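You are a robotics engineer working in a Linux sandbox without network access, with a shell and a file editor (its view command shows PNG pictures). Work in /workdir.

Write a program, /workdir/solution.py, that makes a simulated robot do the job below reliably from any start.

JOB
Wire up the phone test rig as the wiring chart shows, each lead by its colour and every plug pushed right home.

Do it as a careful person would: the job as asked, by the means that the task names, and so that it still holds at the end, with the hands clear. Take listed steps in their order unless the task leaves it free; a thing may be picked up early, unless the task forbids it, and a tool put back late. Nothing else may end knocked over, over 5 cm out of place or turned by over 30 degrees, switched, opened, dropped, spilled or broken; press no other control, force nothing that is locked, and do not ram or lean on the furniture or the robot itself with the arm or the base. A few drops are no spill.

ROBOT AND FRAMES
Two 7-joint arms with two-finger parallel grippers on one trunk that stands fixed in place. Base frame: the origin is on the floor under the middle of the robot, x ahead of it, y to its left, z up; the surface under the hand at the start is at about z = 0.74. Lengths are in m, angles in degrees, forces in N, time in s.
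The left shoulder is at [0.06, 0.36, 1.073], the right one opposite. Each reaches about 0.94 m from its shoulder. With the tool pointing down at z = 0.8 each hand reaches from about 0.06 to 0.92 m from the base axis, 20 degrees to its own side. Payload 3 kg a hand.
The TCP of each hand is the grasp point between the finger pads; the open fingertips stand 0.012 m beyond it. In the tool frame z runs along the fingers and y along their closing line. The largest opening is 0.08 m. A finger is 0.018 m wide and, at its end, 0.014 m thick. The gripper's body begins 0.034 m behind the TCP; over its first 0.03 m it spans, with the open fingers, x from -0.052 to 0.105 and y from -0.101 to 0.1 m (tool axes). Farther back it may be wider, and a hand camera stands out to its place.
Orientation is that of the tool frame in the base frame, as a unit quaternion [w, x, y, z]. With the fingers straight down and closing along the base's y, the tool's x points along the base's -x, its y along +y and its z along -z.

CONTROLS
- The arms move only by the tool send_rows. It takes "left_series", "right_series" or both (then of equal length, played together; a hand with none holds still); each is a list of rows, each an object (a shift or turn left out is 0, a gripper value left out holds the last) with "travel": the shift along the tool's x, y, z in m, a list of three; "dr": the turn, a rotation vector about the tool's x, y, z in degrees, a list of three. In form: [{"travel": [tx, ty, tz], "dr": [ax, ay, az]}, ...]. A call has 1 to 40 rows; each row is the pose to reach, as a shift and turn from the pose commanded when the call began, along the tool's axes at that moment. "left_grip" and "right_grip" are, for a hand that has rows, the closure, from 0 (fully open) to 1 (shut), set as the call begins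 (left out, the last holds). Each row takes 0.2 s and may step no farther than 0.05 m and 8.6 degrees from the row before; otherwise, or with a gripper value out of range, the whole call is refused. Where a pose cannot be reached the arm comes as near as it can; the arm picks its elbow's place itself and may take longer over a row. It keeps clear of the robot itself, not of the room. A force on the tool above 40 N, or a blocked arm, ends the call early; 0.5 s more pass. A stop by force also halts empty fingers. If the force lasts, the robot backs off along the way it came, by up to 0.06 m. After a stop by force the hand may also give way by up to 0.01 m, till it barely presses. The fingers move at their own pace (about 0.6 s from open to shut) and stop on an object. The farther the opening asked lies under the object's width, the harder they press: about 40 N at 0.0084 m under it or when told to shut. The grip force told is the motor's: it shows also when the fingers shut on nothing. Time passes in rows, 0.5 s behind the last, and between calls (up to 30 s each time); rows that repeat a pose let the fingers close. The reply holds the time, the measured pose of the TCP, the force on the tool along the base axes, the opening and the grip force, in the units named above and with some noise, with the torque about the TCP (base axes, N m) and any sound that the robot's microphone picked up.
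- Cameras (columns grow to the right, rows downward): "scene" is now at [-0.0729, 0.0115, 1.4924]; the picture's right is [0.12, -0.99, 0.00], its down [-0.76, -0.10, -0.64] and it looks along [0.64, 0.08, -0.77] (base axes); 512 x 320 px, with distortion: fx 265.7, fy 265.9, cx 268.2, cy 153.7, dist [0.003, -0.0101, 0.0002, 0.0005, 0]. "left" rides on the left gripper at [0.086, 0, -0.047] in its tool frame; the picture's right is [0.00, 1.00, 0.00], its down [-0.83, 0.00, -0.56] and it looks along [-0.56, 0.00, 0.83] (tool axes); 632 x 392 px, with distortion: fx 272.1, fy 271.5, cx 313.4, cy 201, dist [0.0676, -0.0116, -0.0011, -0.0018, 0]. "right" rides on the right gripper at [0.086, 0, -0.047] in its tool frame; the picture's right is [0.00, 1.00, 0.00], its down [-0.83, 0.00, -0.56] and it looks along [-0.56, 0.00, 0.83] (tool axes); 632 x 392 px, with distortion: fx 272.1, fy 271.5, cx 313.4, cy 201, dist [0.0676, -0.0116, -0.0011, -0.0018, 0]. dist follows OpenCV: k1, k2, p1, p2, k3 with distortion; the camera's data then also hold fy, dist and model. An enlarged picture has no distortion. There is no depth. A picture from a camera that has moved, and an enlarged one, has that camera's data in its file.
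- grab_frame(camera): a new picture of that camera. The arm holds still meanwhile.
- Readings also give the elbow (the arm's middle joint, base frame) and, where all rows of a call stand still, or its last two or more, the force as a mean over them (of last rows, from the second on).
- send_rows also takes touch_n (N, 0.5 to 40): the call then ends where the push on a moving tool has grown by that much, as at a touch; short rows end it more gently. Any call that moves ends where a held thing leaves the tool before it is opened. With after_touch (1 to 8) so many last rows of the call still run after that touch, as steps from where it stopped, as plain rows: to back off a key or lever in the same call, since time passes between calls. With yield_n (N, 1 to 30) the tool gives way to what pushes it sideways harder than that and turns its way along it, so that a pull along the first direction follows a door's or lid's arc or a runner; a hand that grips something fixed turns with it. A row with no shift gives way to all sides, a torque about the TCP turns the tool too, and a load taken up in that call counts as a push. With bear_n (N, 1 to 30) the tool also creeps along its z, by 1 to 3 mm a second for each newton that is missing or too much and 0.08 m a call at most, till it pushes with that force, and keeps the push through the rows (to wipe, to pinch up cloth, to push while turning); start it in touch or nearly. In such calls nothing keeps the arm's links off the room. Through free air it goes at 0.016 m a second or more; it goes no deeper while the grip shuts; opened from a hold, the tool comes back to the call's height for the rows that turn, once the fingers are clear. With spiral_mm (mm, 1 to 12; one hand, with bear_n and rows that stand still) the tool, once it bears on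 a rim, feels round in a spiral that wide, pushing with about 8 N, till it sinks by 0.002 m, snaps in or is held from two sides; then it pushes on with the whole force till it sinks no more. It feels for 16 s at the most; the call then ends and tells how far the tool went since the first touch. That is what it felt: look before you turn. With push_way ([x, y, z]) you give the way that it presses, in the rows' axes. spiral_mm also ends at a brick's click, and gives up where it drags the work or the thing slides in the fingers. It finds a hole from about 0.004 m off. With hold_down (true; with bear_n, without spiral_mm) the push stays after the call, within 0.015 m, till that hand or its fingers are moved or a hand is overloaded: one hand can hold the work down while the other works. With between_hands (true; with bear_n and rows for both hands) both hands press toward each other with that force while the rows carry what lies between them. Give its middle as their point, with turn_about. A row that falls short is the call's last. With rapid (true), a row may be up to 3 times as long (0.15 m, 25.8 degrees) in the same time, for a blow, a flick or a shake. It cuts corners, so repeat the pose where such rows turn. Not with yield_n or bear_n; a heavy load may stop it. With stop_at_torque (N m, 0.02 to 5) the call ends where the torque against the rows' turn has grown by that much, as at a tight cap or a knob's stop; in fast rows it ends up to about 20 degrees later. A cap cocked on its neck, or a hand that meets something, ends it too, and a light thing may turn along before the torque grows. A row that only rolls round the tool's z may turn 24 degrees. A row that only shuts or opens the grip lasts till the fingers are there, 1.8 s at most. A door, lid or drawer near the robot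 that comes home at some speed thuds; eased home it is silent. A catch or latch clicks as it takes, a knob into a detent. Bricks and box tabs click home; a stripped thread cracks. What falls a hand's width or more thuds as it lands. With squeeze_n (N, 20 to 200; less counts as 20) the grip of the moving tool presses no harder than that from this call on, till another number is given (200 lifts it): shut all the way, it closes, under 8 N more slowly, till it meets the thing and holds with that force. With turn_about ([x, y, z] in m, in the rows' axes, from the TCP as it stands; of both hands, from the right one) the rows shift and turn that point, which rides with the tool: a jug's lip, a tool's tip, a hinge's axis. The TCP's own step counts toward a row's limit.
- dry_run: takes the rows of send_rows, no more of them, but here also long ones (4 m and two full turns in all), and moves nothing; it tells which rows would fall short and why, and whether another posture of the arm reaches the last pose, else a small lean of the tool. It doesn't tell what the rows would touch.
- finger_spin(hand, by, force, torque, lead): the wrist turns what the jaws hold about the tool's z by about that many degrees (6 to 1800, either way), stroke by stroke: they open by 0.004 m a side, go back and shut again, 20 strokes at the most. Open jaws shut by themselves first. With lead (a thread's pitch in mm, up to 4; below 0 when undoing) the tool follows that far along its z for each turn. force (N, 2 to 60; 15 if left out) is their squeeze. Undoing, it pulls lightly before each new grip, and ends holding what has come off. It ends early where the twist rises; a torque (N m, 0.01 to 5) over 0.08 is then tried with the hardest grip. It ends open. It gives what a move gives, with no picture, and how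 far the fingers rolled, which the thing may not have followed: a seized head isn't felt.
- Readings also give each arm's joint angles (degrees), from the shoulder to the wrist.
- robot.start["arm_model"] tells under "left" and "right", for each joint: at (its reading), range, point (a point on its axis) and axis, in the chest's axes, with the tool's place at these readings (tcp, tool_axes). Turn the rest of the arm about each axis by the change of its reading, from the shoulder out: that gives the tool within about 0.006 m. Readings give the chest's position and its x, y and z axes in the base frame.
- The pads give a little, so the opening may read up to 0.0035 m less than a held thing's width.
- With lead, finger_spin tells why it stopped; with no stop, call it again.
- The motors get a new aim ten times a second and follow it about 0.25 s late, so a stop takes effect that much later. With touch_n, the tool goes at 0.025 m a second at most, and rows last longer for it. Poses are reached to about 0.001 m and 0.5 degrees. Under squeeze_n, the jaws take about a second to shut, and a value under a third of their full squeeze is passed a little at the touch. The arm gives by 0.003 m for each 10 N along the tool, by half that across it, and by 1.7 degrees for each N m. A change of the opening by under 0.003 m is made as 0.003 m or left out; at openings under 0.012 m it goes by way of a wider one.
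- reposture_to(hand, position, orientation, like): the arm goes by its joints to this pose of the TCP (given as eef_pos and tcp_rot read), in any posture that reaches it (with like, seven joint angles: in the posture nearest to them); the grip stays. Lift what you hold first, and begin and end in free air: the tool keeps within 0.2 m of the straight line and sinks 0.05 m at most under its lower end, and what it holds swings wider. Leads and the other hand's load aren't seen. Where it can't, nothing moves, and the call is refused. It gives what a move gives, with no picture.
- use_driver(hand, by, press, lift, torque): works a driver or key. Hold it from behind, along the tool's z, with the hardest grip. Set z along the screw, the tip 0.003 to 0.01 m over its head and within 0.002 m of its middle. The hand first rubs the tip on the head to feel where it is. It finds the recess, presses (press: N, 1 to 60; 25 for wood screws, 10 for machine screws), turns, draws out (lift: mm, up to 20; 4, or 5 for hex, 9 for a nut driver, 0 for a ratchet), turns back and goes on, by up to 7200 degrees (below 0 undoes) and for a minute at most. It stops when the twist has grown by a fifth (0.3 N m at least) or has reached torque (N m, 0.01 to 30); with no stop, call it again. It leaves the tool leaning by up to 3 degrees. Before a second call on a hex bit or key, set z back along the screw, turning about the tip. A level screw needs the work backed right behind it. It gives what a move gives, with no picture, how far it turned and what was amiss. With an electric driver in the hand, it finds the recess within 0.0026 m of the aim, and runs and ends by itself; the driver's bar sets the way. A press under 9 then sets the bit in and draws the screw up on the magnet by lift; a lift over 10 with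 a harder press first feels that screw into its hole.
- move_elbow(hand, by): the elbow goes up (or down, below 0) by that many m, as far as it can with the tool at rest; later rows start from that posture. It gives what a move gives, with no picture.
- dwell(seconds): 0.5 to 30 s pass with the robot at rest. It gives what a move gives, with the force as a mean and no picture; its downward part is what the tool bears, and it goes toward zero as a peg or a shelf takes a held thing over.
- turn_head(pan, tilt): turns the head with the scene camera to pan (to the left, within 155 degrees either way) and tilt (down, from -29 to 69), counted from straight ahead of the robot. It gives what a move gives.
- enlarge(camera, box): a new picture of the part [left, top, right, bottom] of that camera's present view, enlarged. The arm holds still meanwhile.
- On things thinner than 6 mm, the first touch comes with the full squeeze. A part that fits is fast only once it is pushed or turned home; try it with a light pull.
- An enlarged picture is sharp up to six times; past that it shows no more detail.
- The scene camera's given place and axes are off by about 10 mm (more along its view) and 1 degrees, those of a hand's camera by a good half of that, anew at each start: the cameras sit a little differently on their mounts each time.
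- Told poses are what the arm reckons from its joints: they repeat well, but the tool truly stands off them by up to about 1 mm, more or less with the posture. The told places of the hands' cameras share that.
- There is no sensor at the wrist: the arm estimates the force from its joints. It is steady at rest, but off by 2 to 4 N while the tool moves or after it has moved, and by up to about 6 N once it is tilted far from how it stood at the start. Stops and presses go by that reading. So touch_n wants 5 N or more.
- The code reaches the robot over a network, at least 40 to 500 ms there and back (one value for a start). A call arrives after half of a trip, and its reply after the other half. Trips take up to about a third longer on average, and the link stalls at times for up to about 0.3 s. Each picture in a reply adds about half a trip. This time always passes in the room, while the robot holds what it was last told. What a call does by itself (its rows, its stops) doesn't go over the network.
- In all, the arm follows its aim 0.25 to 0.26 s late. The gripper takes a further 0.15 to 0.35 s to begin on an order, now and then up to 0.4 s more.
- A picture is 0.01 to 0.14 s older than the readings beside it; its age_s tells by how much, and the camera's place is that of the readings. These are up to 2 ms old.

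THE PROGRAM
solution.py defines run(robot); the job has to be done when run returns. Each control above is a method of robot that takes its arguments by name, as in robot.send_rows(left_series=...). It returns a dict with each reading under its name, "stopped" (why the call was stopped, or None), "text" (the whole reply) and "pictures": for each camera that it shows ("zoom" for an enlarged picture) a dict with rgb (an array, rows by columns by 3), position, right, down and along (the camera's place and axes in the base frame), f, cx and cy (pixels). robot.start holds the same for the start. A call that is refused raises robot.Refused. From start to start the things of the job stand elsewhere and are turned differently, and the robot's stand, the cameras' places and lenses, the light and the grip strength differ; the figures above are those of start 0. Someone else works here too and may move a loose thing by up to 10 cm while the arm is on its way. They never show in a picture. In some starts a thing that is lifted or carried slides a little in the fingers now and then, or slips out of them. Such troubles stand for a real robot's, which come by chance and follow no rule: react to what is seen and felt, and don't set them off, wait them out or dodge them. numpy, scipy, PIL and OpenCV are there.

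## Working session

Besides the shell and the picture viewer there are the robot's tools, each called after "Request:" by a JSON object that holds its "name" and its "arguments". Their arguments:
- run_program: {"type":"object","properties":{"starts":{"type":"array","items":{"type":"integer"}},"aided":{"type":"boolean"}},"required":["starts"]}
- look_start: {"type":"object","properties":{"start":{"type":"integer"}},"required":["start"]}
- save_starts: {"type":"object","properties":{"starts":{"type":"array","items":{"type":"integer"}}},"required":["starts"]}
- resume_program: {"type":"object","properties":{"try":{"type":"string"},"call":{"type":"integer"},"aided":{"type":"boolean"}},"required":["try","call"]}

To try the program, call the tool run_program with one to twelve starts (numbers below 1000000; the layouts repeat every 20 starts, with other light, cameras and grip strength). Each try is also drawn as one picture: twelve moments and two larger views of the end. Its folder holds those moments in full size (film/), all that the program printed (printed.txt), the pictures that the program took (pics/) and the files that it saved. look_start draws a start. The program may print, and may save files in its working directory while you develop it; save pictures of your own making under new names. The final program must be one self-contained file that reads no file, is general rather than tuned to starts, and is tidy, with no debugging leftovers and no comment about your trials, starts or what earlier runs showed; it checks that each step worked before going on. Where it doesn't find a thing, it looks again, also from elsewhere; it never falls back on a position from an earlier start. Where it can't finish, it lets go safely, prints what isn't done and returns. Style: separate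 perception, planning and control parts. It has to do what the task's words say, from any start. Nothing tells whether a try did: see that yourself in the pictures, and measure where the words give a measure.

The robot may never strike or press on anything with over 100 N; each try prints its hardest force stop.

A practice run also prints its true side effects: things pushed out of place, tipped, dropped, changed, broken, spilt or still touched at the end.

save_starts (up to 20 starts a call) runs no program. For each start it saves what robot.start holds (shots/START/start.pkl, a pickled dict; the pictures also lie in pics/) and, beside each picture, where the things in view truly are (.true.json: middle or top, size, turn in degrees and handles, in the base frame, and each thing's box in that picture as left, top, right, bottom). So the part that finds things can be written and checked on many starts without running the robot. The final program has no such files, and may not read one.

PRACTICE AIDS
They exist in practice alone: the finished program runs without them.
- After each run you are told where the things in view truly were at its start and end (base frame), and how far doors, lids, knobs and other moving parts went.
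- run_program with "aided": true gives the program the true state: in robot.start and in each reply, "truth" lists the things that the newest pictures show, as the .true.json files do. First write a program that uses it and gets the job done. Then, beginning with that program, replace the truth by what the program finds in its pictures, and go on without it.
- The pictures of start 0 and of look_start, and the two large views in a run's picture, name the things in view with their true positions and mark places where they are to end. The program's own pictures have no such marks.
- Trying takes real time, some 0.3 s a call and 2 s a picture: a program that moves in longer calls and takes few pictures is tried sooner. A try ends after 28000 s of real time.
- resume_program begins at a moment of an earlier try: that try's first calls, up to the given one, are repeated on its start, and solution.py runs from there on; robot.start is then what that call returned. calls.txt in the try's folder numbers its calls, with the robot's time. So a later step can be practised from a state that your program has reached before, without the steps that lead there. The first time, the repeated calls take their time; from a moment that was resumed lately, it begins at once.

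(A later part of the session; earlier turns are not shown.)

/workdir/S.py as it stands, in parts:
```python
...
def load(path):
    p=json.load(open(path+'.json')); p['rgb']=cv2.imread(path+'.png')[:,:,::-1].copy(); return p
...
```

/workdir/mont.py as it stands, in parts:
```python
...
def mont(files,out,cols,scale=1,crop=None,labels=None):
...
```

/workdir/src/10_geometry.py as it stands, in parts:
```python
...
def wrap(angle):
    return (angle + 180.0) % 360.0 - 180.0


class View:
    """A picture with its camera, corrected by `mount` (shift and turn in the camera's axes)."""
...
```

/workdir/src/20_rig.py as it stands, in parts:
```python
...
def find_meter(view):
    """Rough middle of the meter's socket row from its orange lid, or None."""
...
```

```bash
cd /workdir && cat dev.py mk.sh S.py show.py mont.py; ls runs runs/007_start1 runs/004_start0; cat exp5.py
```

```text
LOG=[]; OUT=open('out.txt','w')
def say(*a): print(*a,file=OUT,flush=True)
np.set_printoptions(precision=4,suppress=True,linewidth=200)
CAMP=np.array([0.086,0,-0.047]); CAMA=np.array([-0.5607,0,0.828])
def lookpose(X,R,d): return X-R@(CAMP+CAMA*d)
def q2R(q): return Rotation.from_quat([*q[1:],q[0]]).as_matrix()
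class Bot:
    def __init__(s,robot):
        s.r=robot; s.last=robot.start; s.cmd={h:s.pose(h) for h in('left','right')}; s.mount={'left':None,'right':None,'scene':None}
    def pose(s,h): return np.array(s.last[h+'_eef_pos']),q2R(s.last[h+'_tcp_rot'])
    def move(s,h,p,R=None,step=0.04,astep=7,grip=None,hold=1,tag='',**kw):
        p0,R0=s.cmd[h]; R=R0 if R is None else R; p=np.array(p,float)
        d=R0.T@(p-p0); w=Rotation.from_matrix(R0.T@R).as_rotvec(degrees=True)
        n=max(1,int(np.ceil(max(np.linalg.norm(d)/step,np.linalg.norm(w)/astep))))
        rows=[{'travel':(d*i/n).tolist(),'dr':(w*i/n).tolist()} for i in range(1,n+1)]
        rows+=[rows[-1]]*hold
        if grip is not None: kw[h+'_grip']=grip
        s.last=s.r.send_rows(**{h+'_series':rows[:40]},**kw)
        p1,R1=s.pose(h)
        s.cmd[h]=(p,R) if not(s.last['stopped'] or 'bear_n' in kw) else (p1,R)
        say(tag,h,np.round(p,4),'err',np.round((p1-p)*1000,1),np.round(Rotation.from_matrix(R1@R.T).as_rotvec(degrees=True),1),'F',s.last[h+'_contact_force'],'gap',s.last[h+'_finger_gap'],s.last[h+'_finger_force'],s.last['stopped'],'t',s.last['time'],s.extra())
        return s.last
    def extra(s):
        return [l for l in s.last['text'].split('\n') if not l.startswith(('time','left_','right_','chest','head','left joints','right joints'))]
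    def dwell(s,h,t=0.5):
        s.last=s.r.dwell(seconds=t); p1,R1=s.pose(h); p,R=s.cmd[h]
        say('  dwell err',np.round((p1-p)*1000,1),np.round(Rotation.from_matrix(R1@R.T).as_rotvec(degrees=True),1),'F',s.last[h+'_contact_force'],s.last[h+'_torque'],s.last[h+'_finger_gap'])
    def pic(s,cam,box=None,tag=''):
        r=s.r.grab_frame(camera=cam) if box is None else s.r.enlarge(camera=cam,box=box)
        p=r['pictures'][cam if box is None else 'zoom']; s.truth=r.get('truth')
        LOG.append(dict(cam=cam,box=box,pic=p,tag=tag,truth=r.get('truth'),mount=s.mount[cam],state={k:v for k,v in s.last.items() if k not in('pictures',)}))
        return View(p,s.mount[cam])
    def zoom(s,h,X,zoom,tag=''):
        T,R=s.pose(h); A=R@np.array([[0,1,0],[-0.828,0,-0.5607],[-0.5607,0,0.828]]).T
        q=dict(s.r.start['pictures'][h]); q['position']=T+R@CAMP; q['right'],q['down'],q['along']=A.T
        return s.pic(h,View(q,s.mount[h]).box_round(np.array(X),zoom),tag)
    def survey(s,h,c):
        X=c+[0,0.155 if h=='left' else -0.15,0]; pics=[]
        for yaw,lean,d in ((0,28,0.22),(35,25,0.2),(0,0,0.2),(-35,25,0.2),(0,45,0.2)):
            R=attitude(yaw,lean); s.move(h,lookpose(X,R,d)+[0,0,0.04*(lean>30)+0.01],R,hold=3); s.dwell(h)
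            pics.append(s.pic(h,[105,65,527,327],tag='cal').picture)
        s.mount[h],S=calibrate(pics,c); e=DBG['errors']
        say('cal',h,s.mount[h],np.median(e),e.max(),len(e),'\n',S.T)
        return S
    def save(s): pickle.dump(LOG,open('log.pkl','wb'))
# kind: (body length, width, height, tip length)
PL={'phone':(0.026,0.013,0.008,0.007),'usb':(0.028,0.016,0.009,0.009),'banana':(0.030,0.011,0.011,0.015),'power':(0.028,0.011,0.011,0.009),'audio':(0.028,0.011,0.011,0.014)}
def dev_pick(b,h,t,lean=28,back=0.020,touch=True):
    kind=t['name'].split()[1]; Lb,W,H,Lt=PL[kind]
    yaw=t['yaw']+90; a=heading(yaw); R=attitude(yaw,lean)
    front=np.array(t['centre'])+a*((0.009+Lb+Lt)/2-Lt); front[2]=0.74+H/2
    T=front-a*back; T[2]=0.74+0.0155
    b.move(h,T+[0,0,0.06],R,grip=1-(W+0.014)/0.08,tag='above')
    b.move(h,T+[0,0,0.004],R,tag='low')
    if touch:
        b.move(h,T-[0,0,0.006],R,step=0.001,hold=0,touch_n=5,tag='touch'); b.dwell(h); say(b.pose(h)[0])
        T[2]=b.pose(h)[0][2]+0.001
    b.move(h,T,R,tag='at'); b.pic(h,tag='pre')
    b.move(h,T,R,grip=1,hold=5,tag='shut'); b.zoom(h,front,4,'held0')
    T1,R1=b.pose(h)
    return R.T@(front-T1)
def dev_find(b,h,X,name):
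    R=attitude(0,-25); b.move(h,lookpose(np.array(X),R,0.26),R,grip=0); b.pic(h,tag='top')
    ts=[t for t in b.truth if t['name']==name]
    return min(ts,key=lambda t:np.linalg.norm(np.array(t['centre'])-X))
def dev_tol(b,h,t,s,offs):
    kind=t['name'].split()[1]; Lt=PL[kind][3]
    f=dev_pick(b,h,t,touch=False); R=attitude(0,28)
    b.move(h,b.cmd[h][0]+[0,0,0.035],tag='lift'); b.zoom(h,b.pose(h)[0]+b.pose(h)[1]@f,4,'held')
    home=s-R@f+[0.001,0,0]
    b.move(h,home-[0.03,0,0.010],R,tag='before'); b.zoom(h,s,4,'before')
    for dy,dz in offs:
        o=np.array([0,dy,dz])/1000
        b.move(h,home+o-[Lt+0.003,0,0],R,tag='x')
        r=b.move(h,home+o-[Lt-0.005,0,0],R,step=0.002,hold=2,tag='x')
        say('RES',kind,dy,dz,'depth',np.round((b.pose(h)[0]-home-o+[Lt,0,0])*1000,1),r[h+'_contact_force'],b.extra())
        b.move(h,home+o-[Lt+0.005,0,0],R,step=0.003,tag='x')
    b.move(h,home-[0.03,0,0.010],R,tag='before'); b.zoom(h,s,4,'before2')
    b.move(h,home-[Lt+0.003,0,0],R,tag='x')
    for dx in np.arange(-Lt+0.003,0.0061,0.002):
        r=b.move(h,home+[dx,0,0],R,step=0.001,hold=1,tag='x')
        say('IN',kind,round(dx*1000),np.round((b.pose(h)[0]-home)*1000,1),r[h+'_contact_force'],r[h+'_torque'],b.extra(),[k for k in r if not k.startswith(('left','right','chest'))] if b.extra() else '')
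        if r['stopped'] or r[h+'_contact_force'][0]<-28: break
    b.zoom(h,s,4,'in')
    b.move(h,b.pose(h)[0],R,grip=1-(PL[kind][1]+0.006)/0.08,hold=4,tag='open')
    b.move(h,b.cmd[h][0]+[-0.01,0,0.06],R,tag='away'); b.zoom(h,s,4,'after')
    say('TRUTH',s,[t for t in b.truth if 'plug' in t['name'] and np.linalg.norm(t['centre']-s)<0.025])
#!/bin/bash
cat src/*.py dev.py $1 > solution.py
import glob as _g, json
for _f in sorted(_g.glob('/workdir/src/*.py')): exec(compile(open(_f).read(),_f,'exec'))
from mont import mont
np.set_printoptions(precision=4,suppress=True,linewidth=200)
def load(path):
    p=json.load(open(path+'.json')); p['rgb']=cv2.imread(path+'.png')[:,:,::-1].copy(); return p
CAM_AXES=np.array([[0,1,0],[-0.828,0,-0.5607],[-0.5607,0,0.828]]).T
def toolframe(l,h):
    st=l['state']; q=st[h+'_tcp_rot']
    return np.array(st[h+'_eef_pos']),Rotation.from_quat([*q[1:],q[0]]).as_matrix()
def tri(obs):
    A=np.zeros((3,3));b=np.zeros(3)
    for v,uv in obs:
        d=unit(v.rays([uv])[0]); M=np.eye(3)-np.outer(d,d); A+=M;b+=M@v.position
    return np.linalg.solve(A,b)
from S import *
import sys
run=sys.argv[1]; tags=sys.argv[2].split(','); cols=int(sys.argv[3]) if len(sys.argv)>3 else 3; sc=float(sys.argv[4]) if len(sys.argv)>4 else 0.8
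L=pickle.load(open(f'runs/{run}/log.pkl','rb'))
sel=[(i,l) for i,l in enumerate(L) if any(l['tag'].startswith(t) for t in tags) or str(i) in tags]
mont([l['pic']['rgb'][::-1,::-1,::-1].copy() if l['cam']!='scene' else l['pic']['rgb'][:,:,::-1].copy() for i,l in sel],'tmp/a.png',cols,sc,labels=[f"{i} {l['tag']}" for i,l in sel])
import sys,cv2,numpy as np
def mont(files,out,cols,scale=1,crop=None,labels=None):
    ims=[]
    for i,f in enumerate(files):
        im=cv2.imread(f) if isinstance(f,str) else f
        if crop: im=im[crop[1]:crop[3],crop[0]:crop[2]]
        im=cv2.resize(im,None,fx=scale,fy=scale,interpolation=cv2.INTER_CUBIC if scale>1 else cv2.INTER_AREA)
        cv2.putText(im,str(labels[i] if labels else i),(4,16),0,0.55,(0,255,255),2)
        ims.append(im)
    h=max(i.shape[0] for i in ims);w=max(i.shape[1] for i in ims)
    ims=[np.pad(i,((0,h-i.shape[0]),(0,w-i.shape[1]),(0,0))) for i in ims]
    while len(ims)%cols: ims.append(np.zeros_like(ims[0]))
    cv2.imwrite(out,np.vstack([np.hstack(ims[r:r+cols]) for r in range(0,len(ims),cols)]))
runs:
002_start1
003_start1
004_start0
004_start1
004_start10
004_start17
004_start3
004_start4
005_start1
006_start1
007_start1

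runs/004_start0:
calls.txt
film
film.png
log.pkl
pics
printed.txt
solution.py

runs/007_start1:
calls.txt
film
film.png
log.pkl
out.txt
pics
printed.txt
solution.py
def run(robot):
    b=Bot(robot)
    c=find_meter(View(robot.start['pictures']['scene']))
    plugs={t['name']:t for t in robot.start['truth'] if 'plug' in t['name']}
    offs=[(1,0),(-1,0),(0,1),(0,-1),(2,0),(-2,0),(0,2),(0,-2),(3,0),(-3,0),(0,3),(0,-3)]
    b.move('right',[0.40,-0.4,1.05],attitude())
    h='left'
    S=b.survey(h,c)
    try:
        dev_tol(b,h,plugs['blue usb plug'],S[1],offs)
        dev_tol(b,h,dev_find(b,h,plugs['blue phone plug']['centre'],'blue phone plug'),S[0],offs)
        dev_tol(b,h,dev_find(b,h,[0.59,0.2,0.745],'black banana plug'),S[5],offs)
        b.move(h,[0.40,0.4,1.05],attitude())
        h='right'
        S=b.survey(h,c)
        dev_tol(b,h,dev_find(b,h,plugs['yellow power plug']['centre'],'yellow power plug'),S[11],offs)
        dev_tol(b,h,dev_find(b,h,[0.65,-0.07,0.745],'green audio plug'),S[9],offs)
    finally: b.save()
```

View /workdir/start0/pics/000_scene.png

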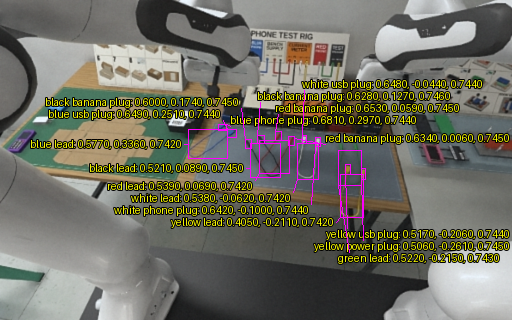

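```bash
cd /workdir && ls shots/0 shots/0/pics && python3 -c "
from S import *
mont([f'shots/{i}/pics/000_scene.png' for i in range(20)],'tmp/a.png',4,1.5,crop=(120,40,440,220))
" ; cat shots/0/pics/000_scene.true.json | head -c 3000
```

```text
shots/0:
pics
start.pkl

shots/0/pics:
000_left.json
000_left.png
000_left.true.json
000_right.json
000_right.png
000_right.true.json
000_scene.json
000_scene.png
000_scene.true.json
{"time_s": 0.0, "things": [{"name": "blue lead", "centre": [0.577, 0.336, 0.742], "corners": [[0.666, 0.308, 0.744], [0.535, 0.392, 0.742], [0.507, 0.361, 0.742], [0.632, 0.263, 0.744]], "top_z": 0.744, "box": [188, 129, 227, 158]}, {"name": "blue phone plug", "centre": [0.681, 0.297, 0.744], "size": [0.013, 0.008, 0.042], "yaw": -125.0, "tilt": 90, "foot_top_z": [0.74, 0.748], "box": [218, 124, 226, 130]}, {"name": "blue usb plug", "centre": [0.649, 0.251, 0.744], "size": [0.016, 0.009, 0.046], "yaw": -125.0, "tilt": 90, "foot_top_z": [0.74, 0.749], "box": [227, 129, 236, 137]}, {"name": "red lead", "centre": [0.539, 0.069, 0.742], "corners": [[0.629, 0.067, 0.745], [0.487, 0.109, 0.742], [0.468, 0.072, 0.742], [0.611, 0.013, 0.745]], "top_z": 0.745, "box": [259, 140, 289, 173]}, {"name": "red banana plug", "centre": [0.653, 0.059, 0.745], "size": [0.011, 0.011, 0.054], "yaw": -110.0, "tilt": 90, "foot_top_z": [0.74, 0.751], "box": [275, 131, 281, 140]}, {"name": "red banana plug", "centre": [0.634, 0.006, 0.745], "size": [0.011, 0.011, 0.054], "yaw": -108.0, "tilt": 90, "foot_top_z": [0.74, 0.751], "box": [288, 136, 294, 145]}, {"name": "black lead", "centre": [0.521, 0.089, 0.745], "corners": [[0.608, 0.112, 0.746], [0.58, 0.159, 0.745], [0.454, 0.071, 0.745], [0.474, 0.036, 0.744]], "top_z": 0.746, "box": [250, 143, 280, 177]}, {"name": "black banana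 plug", "centre": [0.6, 0.174, 0.745], "size": [0.011, 0.011, 0.054], "yaw": -54.0, "tilt": 90, "foot_top_z": [0.74, 0.751], "box": [245, 139, 251, 148]}, {"name": "black banana plug", "centre": [0.628, 0.127, 0.746], "size": [0.011, 0.011, 0.054], "yaw": -54.0, "tilt": 89, "foot_top_z": [0.739, 0.752], "box": [257, 135, 264, 143]}, {"name": "white lead", "centre": [0.538, -0.062, 0.742], "corners": [[0.627, -0.042, 0.744], [0.474, -0.036, 0.742], [0.47, -0.078, 0.742], [0.624, -0.098, 0.744]], "top_z": 0.744, "box": [297, 143, 318, 179]}, {"name": "white usb plug", "centre": [0.648, -0.044, 0.744], "size": [0.016, 0.009, 0.046], "yaw": -96.0, "tilt": 90, "foot_top_z": [0.74, 0.749], "box": [302, 135, 306, 143]}, {"name": "white phone plug", "centre": [0.642, -0.1, 0.744], "size": [0.013, 0.008, 0.042], "yaw": -96.0, "tilt": 90, "foot_top_z": [0.74, 0.748], "box": [315, 137, 320, 146]}, {"name": "yellow lead", "centre": [0.405, -0.211, 0.742], "corners": [[0.496, -0.202, 0.744], [0.34, -0.178, 0.74], [0.335, -0.219, 0.74], [0.485, -0.257, 0.745]], "top_z": 0.745, "box": [340, 174, 363, 217]}, {"name": "yellow usb plug", "centre": [0.517, -0.206, 0.744], "size": [0.016, 0.009, 0.046], "yaw": -102.0, "tilt": 90, "foot_top_z": [0.74, 0.749], "box": [345, 164, 350, 174]}, {"name": "yellow power plug", "centre": [0.506, -0.261, 0.745], "size": [0.011, 0.011, 0.046], "yaw": -102.0, "tilt": 90, "foot_top_z": [0.74, 0.751], "box": [361, 168, 365, 179]}, {"name": "green lead", "centre": [0.522, -0.215, 0.743], "corners": [[0.606, -0.191, 0.745], [0.467, -0.18, 0.745], [0.462, -0.237, 0.743], [0.609, -0.247
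```

```bash
cd /workdir && python3 -c "
from S import *
L=pickle.load(open('runs/004_start0/log.pkl','rb'))
for i,l in enumerate(L): print(i,l['cam'],l['tag'],l.get('box'),l['pic']['rgb'].shape,np.round(l['pic']['position'],3),np.round(l['pic']['along'],2))
" ; python3 show.py 004_start0 top,wide,scene,chart 2 1.0
```

```text
0 scene scene None (320, 512, 3) [-0.073  0.012  1.492] [ 0.64  0.08 -0.77]
1 scene chart [207, 0, 412, 128] (320, 512, 3) [-0.073  0.011  1.492] [ 0.64  0.08 -0.77]
2 left top None (392, 632, 3) [0.515 0.155 1.064] [ 0.16  0.01 -0.99]
3 left wide None (392, 632, 3) [0.517 0.124 0.906] [ 0.81  0.   -0.58]
4 left cal [105, 65, 527, 327] (389, 632, 3) [0.517 0.124 0.906] [ 0.81  0.   -0.58]
5 left cal [105, 65, 527, 327] (389, 632, 3) [0.554 0.026 0.879] [ 0.71  0.49 -0.51]
6 left cal [105, 65, 527, 327] (389, 632, 3) [0.582 0.125 0.941] [ 0.56  0.   -0.83]
7 left cal [105, 65, 527, 327] (389, 632, 3) [0.553 0.224 0.878] [ 0.7  -0.49 -0.51]
8 left cal [105, 65, 527, 327] (389, 632, 3) [0.502 0.125 0.86 ] [ 0.96 -0.   -0.27]
9 left printer None (392, 632, 3) [0.505 0.39  1.024] [ 0.57  0.   -0.82]
10 right top None (392, 632, 3) [ 0.514 -0.209  1.064] [ 0.16 -0.   -0.99]
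11 right wide None (392, 632, 3) [ 0.517 -0.18   0.903] [ 0.81  0.   -0.58]
12 right cal [105, 65, 527, 327] (389, 632, 3) [ 0.517 -0.18   0.903] [ 0.81  0.   -0.58]
13 right cal [105, 65, 527, 327] (389, 632, 3) [ 0.556 -0.279  0.877] [ 0.7   0.49 -0.51]
14 right cal [105, 65, 527, 327] (389, 632, 3) [ 0.584 -0.179  0.94 ] [ 0.56 -0.   -0.83]
15 right cal [105, 65, 527, 327] (389, 632, 3) [ 0.555 -0.081  0.878] [ 0.7  -0.49 -0.51]
16 right cal [105, 65, 527, 327] (389, 632, 3) [ 0.503 -0.18   0.86 ] [ 0.96 -0.   -0.27]
```

View /workdir/tmp/a.png

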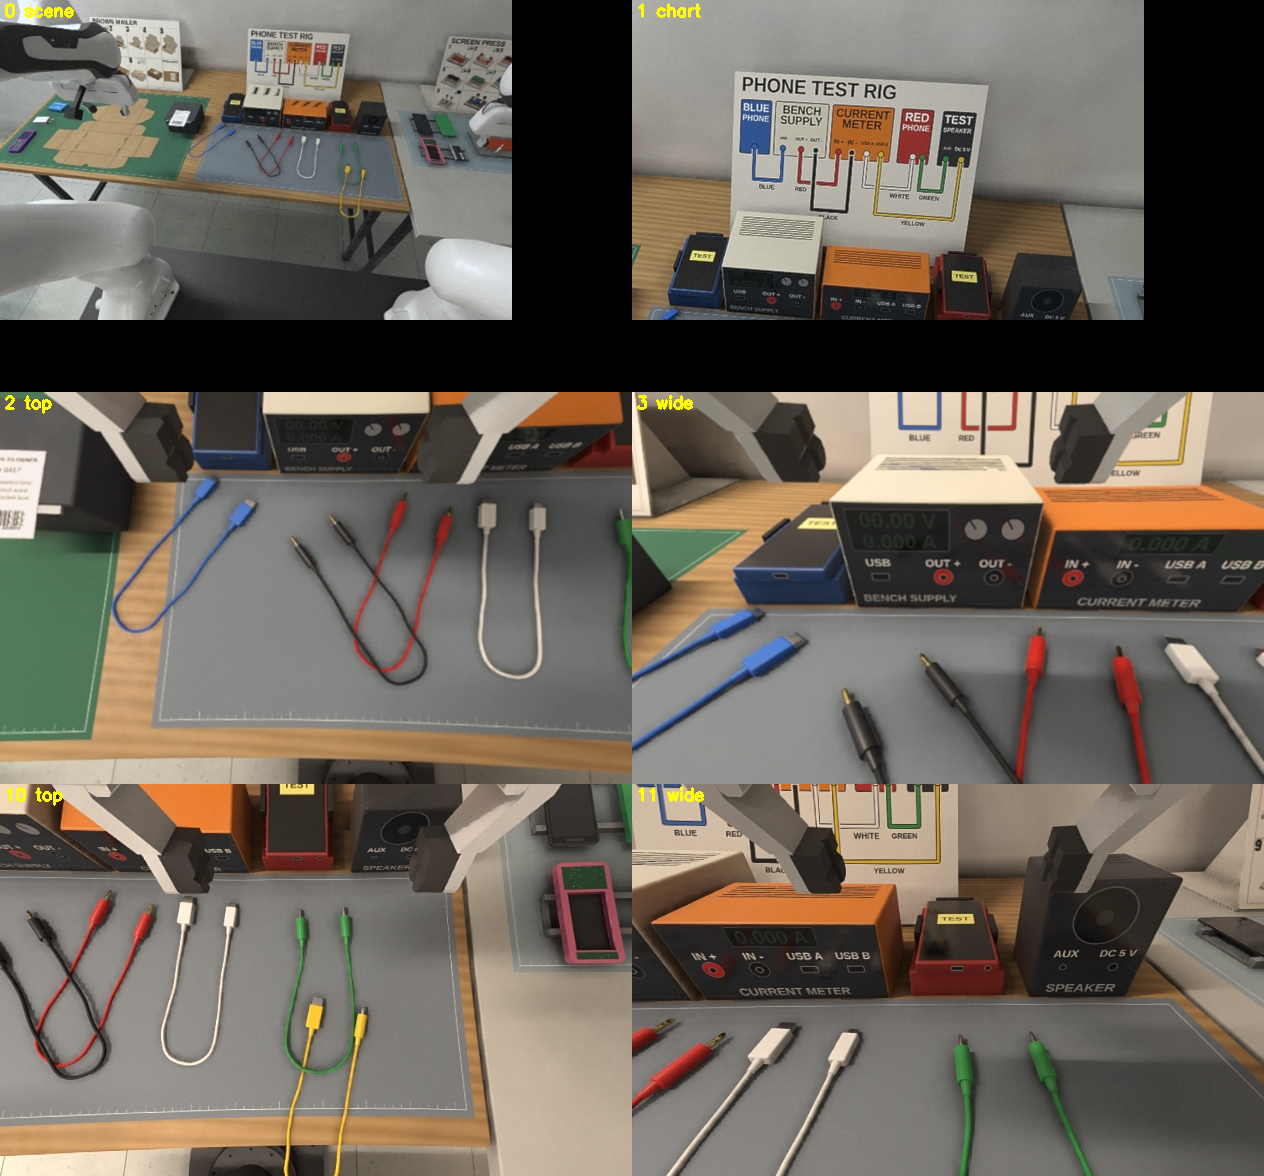

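```bash
cd /workdir && python3 -c "
from S import *
ims=[];lab=[]
for s in (1,3,4,10,17):
    L=pickle.load(open(f'runs/004_start{s}/log.pkl','rb'))
    for l in L:
        if l['tag'] in('top','printer'): ims.append(l['pic']['rgb'][::-1,::-1,::-1].copy()); lab.append(f\"{s} {l['cam']} {l['tag']}\")
mont(ims,'tmp/a.png',3,0.9,labels=lab)
"
```

```text
(no output)
```

View /workdir/tmp/a.png

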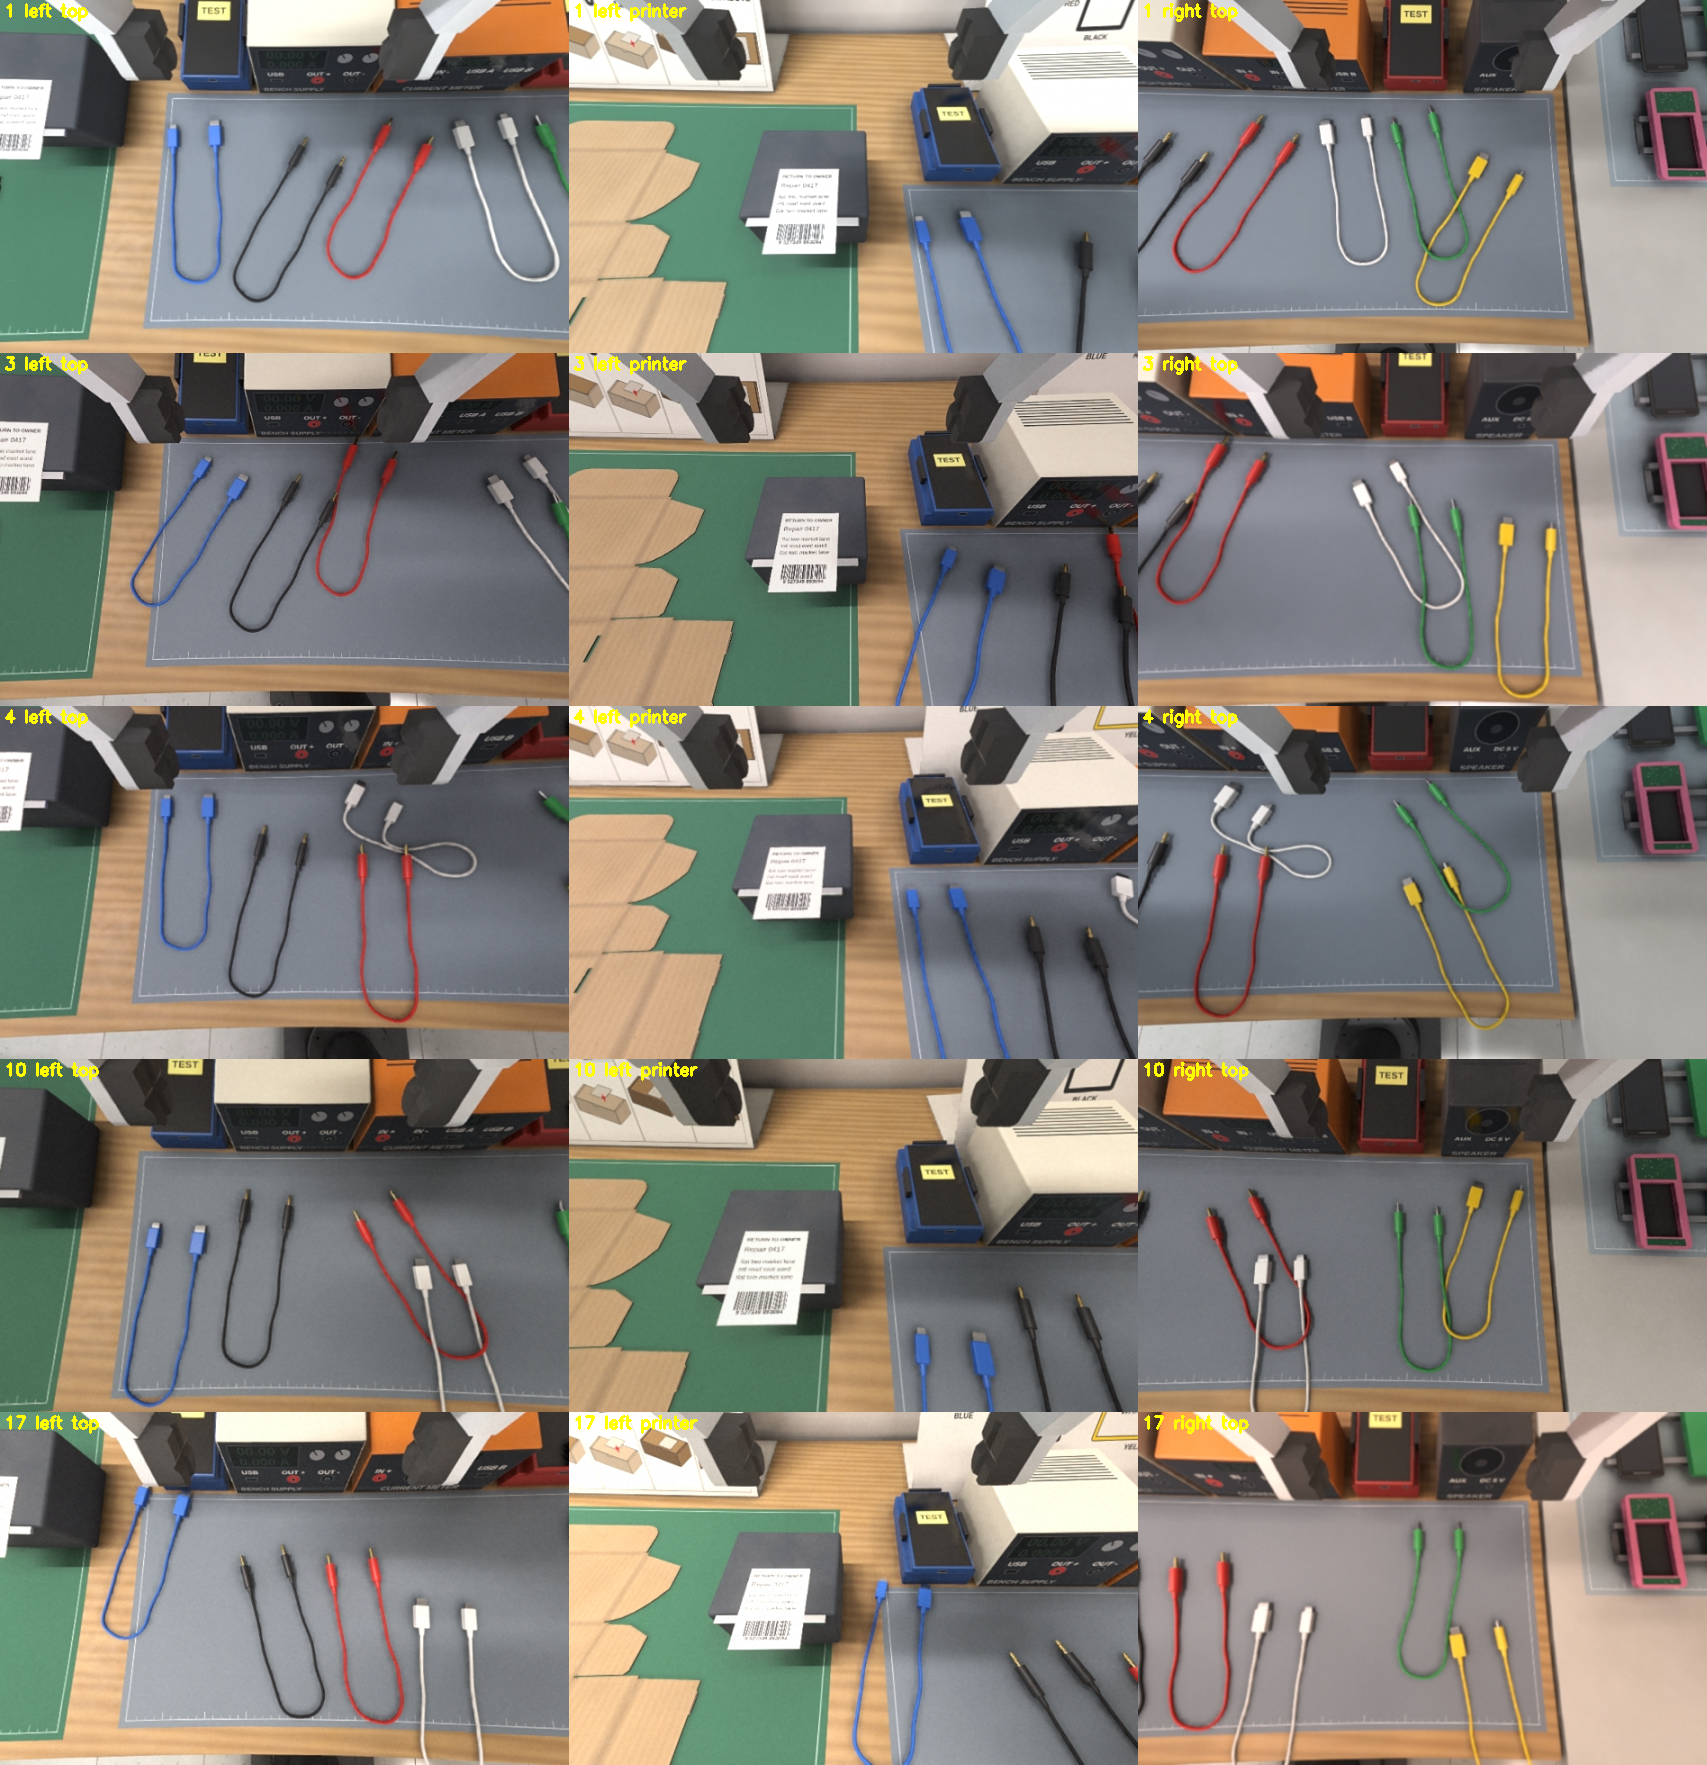

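```bash
cd /workdir && python3 -c "
from S import *
import os
for i in range(20):
    t=json.load(open(f'shots/{i}/pics/000_scene.true.json'))['things']
    c=find_meter(View(load(f'shots/{i}/pics/000_scene')))
    print(i,np.round(c[:2],3),' | '.join(f\"{x['name'].split()[0][:3]}{x['name'].split()[1][:1]} {x['centre'][0]-c[0]:.2f},{x['centre'][1]-c[1]:.2f},{wrap(x['yaw']+90):.0f}\" for x in t if 'plug' in x['name']))
"
```

```text
0 [ 0.695 -0.029] blup -0.01,0.33,-35 | bluu -0.05,0.28,-35 | redb -0.04,0.09,-20 | redb -0.06,0.04,-18 | blab -0.09,0.20,36 | blab -0.07,0.16,36 | whiu -0.05,-0.01,-6 | whip -0.05,-0.07,-6 | yelu -0.18,-0.18,-12 | yelp -0.19,-0.23,-12
1 [0.722 0.082] blup -0.08,0.34,5 | bluu -0.08,0.28,5 | redb -0.08,0.06,-28 | redb -0.10,0.01,-28 | blab -0.11,0.17,-29 | blab -0.13,0.12,-29 | whiu -0.08,-0.05,11 | whip -0.07,-0.10,11 | yelu -0.13,-0.26,-30 | yelp -0.15,-0.30,-31
2 [0.606 0.069] blup -0.14,0.30,4 | bluu -0.13,0.25,4 | redb -0.12,0.10,-27 | redb -0.14,0.06,-28 | blab -0.03,0.21,4 | blab -0.03,0.16,3 | whiu -0.07,0.01,-25 | whip -0.09,-0.04,-25 | yelu -0.06,-0.28,27 | yelp -0.04,-0.33,27
3 [ 0.611 -0.019] blup -0.05,0.30,-29 | bluu -0.08,0.25,-29 | redb -0.03,0.09,-22 | redb -0.05,0.04,-22 | blab -0.08,0.17,-28 | blab -0.11,0.13,-28 | whiu -0.09,-0.10,26 | whip -0.06,-0.15,30 | yelu -0.14,-0.29,-7 | yelp -0.15,-0.34,-7
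4 [0.63  0.013] blup -0.03,0.35,1 | bluu -0.03,0.29,1 | redb -0.11,0.09,-2 | redb -0.11,0.03,-2 | blab -0.08,0.22,-14 | blab -0.09,0.17,-14 | whiu -0.02,0.09,-29 | whip -0.04,0.04,-29 | yelu -0.15,-0.17,23 | yelp -0.13,-0.22,23
5 [0.643 0.06 ] blup -0.20,0.27,20 | bluu -0.17,0.21,10 | redb -0.15,0.10,19 | redb -0.14,0.04,19 | blab -0.09,0.22,-5 | blab -0.09,0.16,-5 | whiu -0.19,-0.03,4 | whip -0.19,-0.07,8 | yelu -0.14,-0.26,-4 | yelp -0.14,-0.31,-4
6 [0.671 0.015] blup -0.07,0.36,15 | bluu -0.05,0.31,15 | redb -0.12,0.07,32 | redb -0.08,0.03,29 | blab -0.14,0.19,2 | blab -0.14,0.13,2 | whiu -0.07,-0.03,-8 | whip -0.09,-0.09,-10 | yelu -0.24,-0.24,18 | yelp -0.22,-0.29,18
7 [0.7   0.014] blup -0.02,0.33,-9 | bluu -0.03,0.27,-9 | redb -0.10,0.12,9 | redb -0.09,0.07,9 | blab -0.04,0.19,11 | blab -0.03,0.14,11 | whiu -0.13,-0.02,28 | whip -0.11,-0.07,28 | yelu -0.08,-0.28,-4 | yelp -0.08,-0.34,-4
8 [ 0.601 -0.024] blup -0.01,0.34,-27 | bluu -0.04,0.29,-27 | redb -0.04,0.07,-5 | redb -0.04,0.01,-5 | blab -0.09,0.18,4 | blab -0.08,0.13,4 | whiu -0.13,-0.00,18 | whip -0.12,-0.06,18 | yelu -0.04,-0.29,-15 | yelp -0.06,-0.34,-15
9 [ 0.6   -0.042] blup -0.07,0.33,6 | bluu -0.07,0.27,6 | redb -0.03,0.13,-10 | redb -0.04,0.07,-10 | blab -0.12,0.23,12 | blab -0.11,0.18,11 | whiu -0.16,-0.01,27 | whip -0.13,-0.06,27 | yelu -0.15,-0.21,21 | yelp -0.13,-0.26,21
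10 [ 0.629 -0.151] blup -0.14,0.35,-6 | bluu -0.15,0.30,-6 | redb -0.13,0.09,24 | redb -0.10,0.04,29 | blab -0.10,0.24,-8 | blab -0.11,0.19,-8 | whiu -0.19,0.02,4 | whip -0.19,-0.02,8 | yelu -0.08,-0.25,-15 | yelp -0.09,-0.31,-18
11 [0.664 0.018] blup -0.15,0.32,-5 | bluu -0.16,0.26,-5 | redb -0.12,0.08,-18 | redb -0.14,0.02,-19 | blab -0.12,0.20,32 | blab -0.09,0.15,33 | whiu -0.16,-0.04,8 | whip -0.15,-0.09,8 | yelu -0.16,-0.23,16 | yelp -0.14,-0.28,16
12 [ 0.668 -0.045] blup -0.03,0.33,13 | bluu -0.02,0.27,13 | redb -0.01,0.10,-29 | redb -0.03,0.04,-29 | blab -0.06,0.20,-16 | blab -0.08,0.14,-16 | whiu -0.04,-0.01,-11 | whip -0.05,-0.07,-11 | yelu -0.04,-0.26,-20 | yelp -0.06,-0.31,-20
13 [0.664 0.011] blup -0.05,0.39,6 | bluu -0.05,0.33,6 | redb -0.09,0.10,-9 | redb -0.10,0.04,-9 | blab -0.09,0.23,14 | blab -0.08,0.17,14 | whiu -0.16,0.06,-20 | whip -0.18,0.01,-20 | yelu -0.13,-0.24,14 | yelp -0.12,-0.29,14
14 [ 0.606 -0.118] blup -0.13,0.32,1 | bluu -0.12,0.27,1 | redb -0.08,0.08,10 | redb -0.07,0.03,10 | blab -0.09,0.21,8 | blab -0.08,0.16,8 | whiu -0.08,-0.03,-4 | whip -0.08,-0.08,-4 | yelu -0.18,-0.24,22 | yelp -0.15,-0.30,22
15 [ 0.715 -0.049] blup -0.06,0.34,30 | bluu -0.03,0.29,26 | redb -0.06,0.12,-17 | redb -0.08,0.06,-17 | blab -0.07,0.21,-8 | blab -0.07,0.16,-10 | whiu -0.11,-0.04,-13 | whip -0.12,-0.09,-13 | yelu -0.16,-0.21,11 | yelp -0.15,-0.26,11
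16 [ 0.576 -0.044] blup -0.06,0.37,3 | bluu -0.06,0.32,3 | redb -0.08,0.13,-4 | redb -0.08,0.08,-4 | blab -0.09,0.23,6 | blab -0.09,0.17,6 | whiu -0.13,0.01,9 | whip -0.13,-0.05,9 | yelu -0.07,-0.27,16 | yelp -0.05,-0.32,16
17 [ 0.659 -0.108] blup -0.01,0.39,-13 | bluu -0.02,0.34,-13 | redb -0.12,0.14,8 | redb -0.11,0.08,8 | blab -0.12,0.25,16 | blab -0.10,0.19,16 | whiu -0.17,0.03,-3 | whip -0.18,-0.03,-3 | yelu -0.20,-0.22,10 | grea -0.06,-0.17,0
18 [ 0.631 -0.082] blup -0.11,0.33,-8 | bluu -0.11,0.27,-8 | redb -0.02,0.08,-30 | redb -0.06,0.03,-33 | blab -0.07,0.20,2 | blab -0.07,0.15,1 | whiu -0.00,-0.10,-10 | whip -0.01,-0.15,-10 | yelu -0.08,-0.23,4 | yelp -0.07,-0.28,4
19 [0.669 0.05 ] blup -0.02,0.40,6 | bluu -0.02,0.34,6 | redb -0.03,0.10,12 | redb -0.02,0.05,12 | blab -0.09,0.20,-1 | blab -0.09,0.15,-1 | whiu -0.02,-0.02,-9 | whip -0.03,-0.07,-9 | yelu -0.15,-0.15,3 | yelp -0.14,-0.21,3
```

```bash
cd /workdir && grep -E "^(RES|IN|TRUTH|cal)" runs/007_start1/out.txt | cut -c1-220; ls -la --time-style=full-iso runs/004_start*/log.pkl runs/004_start*/solution.py; tail -3 runs/004_start0/calls.txt | cut -c1-200
```

```text
cal left [-0.0022 -0.0015  0.0024 -0.0046  0.0061 -0.0031] 0.11547188946684141 0.3129325597479395 27 
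RES usb 1 0 depth [ 2.4 -0.4  0.5] [-10.4, -0.7, 6.6] []
RES usb -1 0 depth [2.3 0.7 0.7] [-13.8, -1.6, 5.1] []
RES usb 0 1 depth [3.  0.3 0. ] [-8.2, -1.1, 2.4] []
RES usb 0 -1 depth [2.8 0.3 0.5] [-9.3, -0.7, 5.3] []
RES usb 2 0 depth [-0.1  0.2  0.1] [-18.8, -1.0, 8.0] []
RES usb -2 0 depth [-0.1  0.3 -0.2] [-17.8, 0.5, 8.2] []
RES usb 0 2 depth [ 2.5  0.2 -0.8] [-9.8, -1.0, 3.1] []
RES usb 0 -2 depth [-0.1  0.5  0.3] [-17.8, -1.3, 6.4] []
RES usb 3 0 depth [0.2 0.2 0. ] [-17.5, -1.1, 6.3] []
RES usb -3 0 depth [ 0.1  0.2 -0.1] [-17.2, 1.7, 7.1] []
RES usb 0 3 depth [ 3.   0.1 -0.3] [-12.2, -1.0, 4.5] []
RES usb 0 -3 depth [ 0.3  0.3 -0.1] [-18.8, -0.1, 5.6] []
IN usb -6 [-8.4  0.4  0.2] [-13.1, 0.8, 4.1] [-0.3, -0.26, 0.03] [] 
IN usb -4 [-8.3  0.4  0.3] [-18.6, 1.0, 5.6] [-0.31, -0.23, 0.0] [] 
IN usb -2 [-8.3  0.4  0.4] [-23.9, 0.7, 7.1] [-0.3, -0.19, 0.04] [] 
IN usb 0 [-8.2  0.4  0.4] [-30.1, 2.1, 8.6] [-0.3, -0.15, -0.02] [] 
TRUTH [0.7035 0.2804 0.7753] []
RES phone 1 0 depth [ 2.7 -0.5  0.2] [-11.0, -1.4, 5.8] []
RES phone -1 0 depth [2.6 0.8 0.2] [-11.8, 1.3, 6.0] []
RES phone 0 1 depth [ 3.3  0.3 -0.1] [-10.8, -1.5, 4.4] []
RES phone 0 -1 depth [3.2 0.2 0.2] [-11.0, -0.3, 5.9] []
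RES phone 2 0 depth [0.4 0.1 0.2] [-20.1, -1.2, 6.4] []
RES phone -2 0 depth [ 0.5  0.6 -0.1] [-19.5, -0.3, 6.7] []
RES phone 0 2 depth [0.5 0.4 0.3] [-20.4, -1.0, 7.1] []
RES phone 0 -2 depth [3.4 0.3 0.3] [-10.8, 1.4, 5.6] []
RES phone 3 0 depth [ 0.5  0.  -0.4] [-19.8, -1.3, 6.5] []
RES phone -3 0 depth [ 0.6 -0.1 -0.3] [-19.8, -0.3, 5.9] []
RES phone 0 3 depth [ 0.3  0.3 -0.1] [-21.3, 0.1, 7.6] []
RES phone 0 -3 depth [3.3 0.1 0.6] [-14.0, 0.4, 7.8] []
IN phone -4 [-6.5  0.2 -0.7] [-13.7, -0.2, 3.6] [-0.07, -0.33, 0.11] [] 
IN phone -2 [-6.4  0.2 -0.6] [-18.6, -0.6, 3.3] [-0.05, -0.26, 0.11] [] 
IN phone 0 [-6.4  0.2 -0.7] [-24.0, -1.1, 4.8] [-0.06, -0.24, 0.13] [] 
IN phone 2 [-5.7  0.2 -2. ] [-27.0, -2.2, 5.0] [-0.11, -0.1, 0.28] [] 
IN phone 4 [ 0.7  0.1 -1.6] [-16.1, -1.0, 2.8] [-0.18, -0.22, 0.19] ['heard: snap'] ['stopped', 'text', 'time', 'head pan, tilt', 'heard', 'truth', 'pictures']
IN phone 6 [ 0.8  0.1 -1.6] [-21.9, -1.0, 4.0] [-0.18, -0.2, 0.18] [] 
TRUTH [0.7034 0.361  0.7752] [{'name': 'blue phone plug', 'centre': [0.691, 0.361, 0.775], 'size': [0.013, 0.008, 0.042], 'yaw': -90.0, 'tilt': 94, 'foot_top_z': [0.769, 0.78]}]
RES banana 1 0 depth [ 0.7  0.2 -2.4] [-20.5, 0.8, 3.1] []
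RES banana -1 0 depth [ 5.  -1.  -1.1] [-7.9, -1.9, 1.6] []
RES banana 0 1 depth [ 1.5 -0.  -2.3] [-16.7, 2.0, 4.3] []
RES banana 0 -1 depth [ 2.4 -0.2 -1.9] [-14.6, 1.5, 3.1] []
RES banana 2 0 depth [ 3.2 -0.3 -0.9] [-12.7, 0.1, 2.1] []
RES banana -2 0 depth [ 4.5 -0.7 -0.5] [-10.0, -1.4, 0.8] []
RES banana 0 2 depth [ 4.9 -0.3 -0.8] [-10.5, -1.4, 2.6] []
RES banana 0 -2 depth [ 5.1  0.2 -0.3] [-7.8, -0.2, 3.2] []
RES banana 3 0 depth [ 5.3  0.2 -0.4] [-8.1, -0.6, 3.9] []
RES banana -3 0 depth [ 5.4  0.4 -0.3] [-9.4, -0.6, 4.5] []
RES banana 0 3 depth [ 5.4 -0.1  0. ] [-8.1, 0.6, 5.2] []
RES banana 0 -3 depth [ 5.4  0.1 -0.2] [-7.1, -0.3, 3.4] []
IN banana -12 [-9.7  0.4  0. ] [-5.4, -1.9, 3.0] [-0.15, -0.33, 0.24] [] 
IN banana -10 [-9.6  0.4  0.1] [-10.4, -1.4, 4.0] [-0.15, -0.33, 0.24] [] 
IN banana -8 [-9.6  0.3  0.1] [-17.1, 0.9, 5.2] [-0.14, -0.35, 0.32] [] 
IN banana -6 [-9.2  0.3 -0.5] [-21.8, 1.1, 3.8] [-0.04, -0.34, 0.39] [] 
IN banana -4 [-8.3  0.1 -1.7] [-22.5, 0.5, 2.4] [0.06, -0.22, 0.25] [] 
IN banana -2 [-7.   0.2 -3. ] [-24.2, 0.3, 1.5] [0.01, -0.21, 0.3] [] 
IN banana 0 [-5.4  0.1 -4.1] [-24.9, 0.3, -0.6] [0.03, -0.34, 0.2] [] 
IN banana 2 [-3.4 -0.1 -4.4] [-24.8, -0.8, -1.5] [0.05, -0.02, 0.3] [] 
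IN banana 4 [-1.5 -0.7 -4.5] [-24.4, -1.1, -1.3] [0.06, -0.11, 0.36] [] 
IN banana 6 [ 0.8 -0.6 -4.3] [-24.5, -1.8, -0.5] [0.08, -0.33, 0.18] [] 
TRUTH [0.7042 0.0853 0.7754] []
cal right [ 0.0009 -0.0024 -0.015  -0.0046 -0.0066 -0.0082] 0.17111483535067765 0.34161635224192166 31 
RES power 1 0 depth [ 2.9 -1.1 -0.4] [-6.6, -1.6, 3.0] []
RES power -1 0 depth [ 3.   0.7 -0. ] [-5.2, 0.9, 2.6] []
RES power 0 1 depth [ 2.7 -0.1 -0.8] [-5.3, -1.0, 2.7] []
RES power 0 -1 depth [ 3.  -0.1 -0.2] [-6.2, -0.2, 2.4] []
RES power 2 0 depth [ 2.9 -2.  -0.9] [-6.3, -2.4, 2.2] []
RES power -2 0 depth [ 3.3  1.5 -0.6] [-5.3, 1.4, 2.2] []
RES power 0 2 depth [ 2.9 -0.5 -0.7] [-5.6, 0.0, 1.2] []
RES power 0 -2 depth [ 0.3  0.6 -0.4] [-14.1, -0.1, 4.3] []
RES power 3 0 depth [ 0.4  0.8 -0.6] [-13.8, -0.1, 4.3] []
RES power -3 0 depth [3.2 2.1 0.2] [-5.7, 2.1, 4.3] []
RES power 0 3 depth [ 3.1 -0.4 -0.9] [-5.7, -0.1, 2.2] []
RES power 0 -3 depth [ 0.5  0.2 -0.7] [-15.2, -0.2, 3.9] []
IN power -6 [-6.4  0.   0.3] [-1.2, -0.8, 3.3] [0.04, 0.39, -0.15] [] 
IN power -4 [-5.4 -0.2  0.1] [-5.8, -0.8, 2.6] [0.07, 0.35, -0.15] [] 
IN power -2 [-4.4 -0.2  0.3] [-9.3, -1.6, 3.4] [0.12, 0.36, -0.1] [] 
IN power 0 [-4.1 -0.2  0.2] [-13.8, -2.6, 3.5] [0.18, 0.33, -0.02] [] 
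IN power 2 [-3.4 -0.2  0.2] [-21.0, -1.2, 3.1] [-0.03, 0.16, -0.11] [] 
IN power 4 [-1.3 -0.4  1.1] [-22.6, -1.8, 6.3] [-0.01, 0.13, -0.32] [] 
IN power 6 [-0.4 -0.2  1.6] [-24.7, -3.4, 5.8] [0.08, -0.47, -0.16] ['heard: snap'] ['stopped', 'text', 'time', 'head pan, tilt', 'heard', 'truth', 'pictures']
TRUTH [ 0.7045 -0.2207  0.7764] [{'name': 'yellow power plug', 'centre': [0.69, -0.221, 0.777], 'size': [0.011, 0.011, 0.046], 'yaw': -90.0, 'tilt': 86, 'foot_top_z': [0.77, 0.785]}]
-rw-r--r-- 1 agent agent 12194075 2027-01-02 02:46:31.642030885 +0000 runs/004_start0/log.pkl
-rw-r--r-- 1 agent agent     4478 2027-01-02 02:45:16.286321412 +0000 runs/004_start0/solution.py
-rw-r--r-- 1 agent agent 12194054 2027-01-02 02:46:03.882029870 +0000 runs/004_start1/log.pkl
-rw-r--r-- 1 agent agent     4478 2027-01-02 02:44:46.105613751 +0000 runs/004_start1/solution.py
-rw-r--r-- 1 agent agent 12193973 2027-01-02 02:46:36.814031074 +0000 runs/004_start10/log.pkl
-rw-r--r-- 1 agent agent     4478 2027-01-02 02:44:48.477411849 +0000 runs/004_start10/solution.py
-rw-r--r-- 1 agent agent 12193927 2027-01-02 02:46:15.086030280 +0000 runs/004_start17/log.pkl
-rw-r--r-- 1 agent agent     4478 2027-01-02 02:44:48.756792433 +0000 runs/004_start17/solution.py
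-rw-r--r-- 1 agent agent 12194055 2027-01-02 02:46:17.274030360 +0000 runs/004_start3/log.pkl
-rw-r--r-- 1 agent agent     4478 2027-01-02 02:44:48.598306452 +0000 runs/004_start3/solution.py
-rw-r--r-- 1 agent agent 12194014 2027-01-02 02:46:35.594031029 +0000 runs/004_start4/log.pkl
-rw-r--r-- 1 agent agent     4478 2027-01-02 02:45:14.242153054 +0000 runs/004_start4/solution.py
32 36.6 s send_rows
33 36.7 s enlarge
34 40.2 s send_rows
```

```bash
cd /workdir && python3 show.py 007_start1 held,before,in 5 0.55
```

```text
(no output)
```

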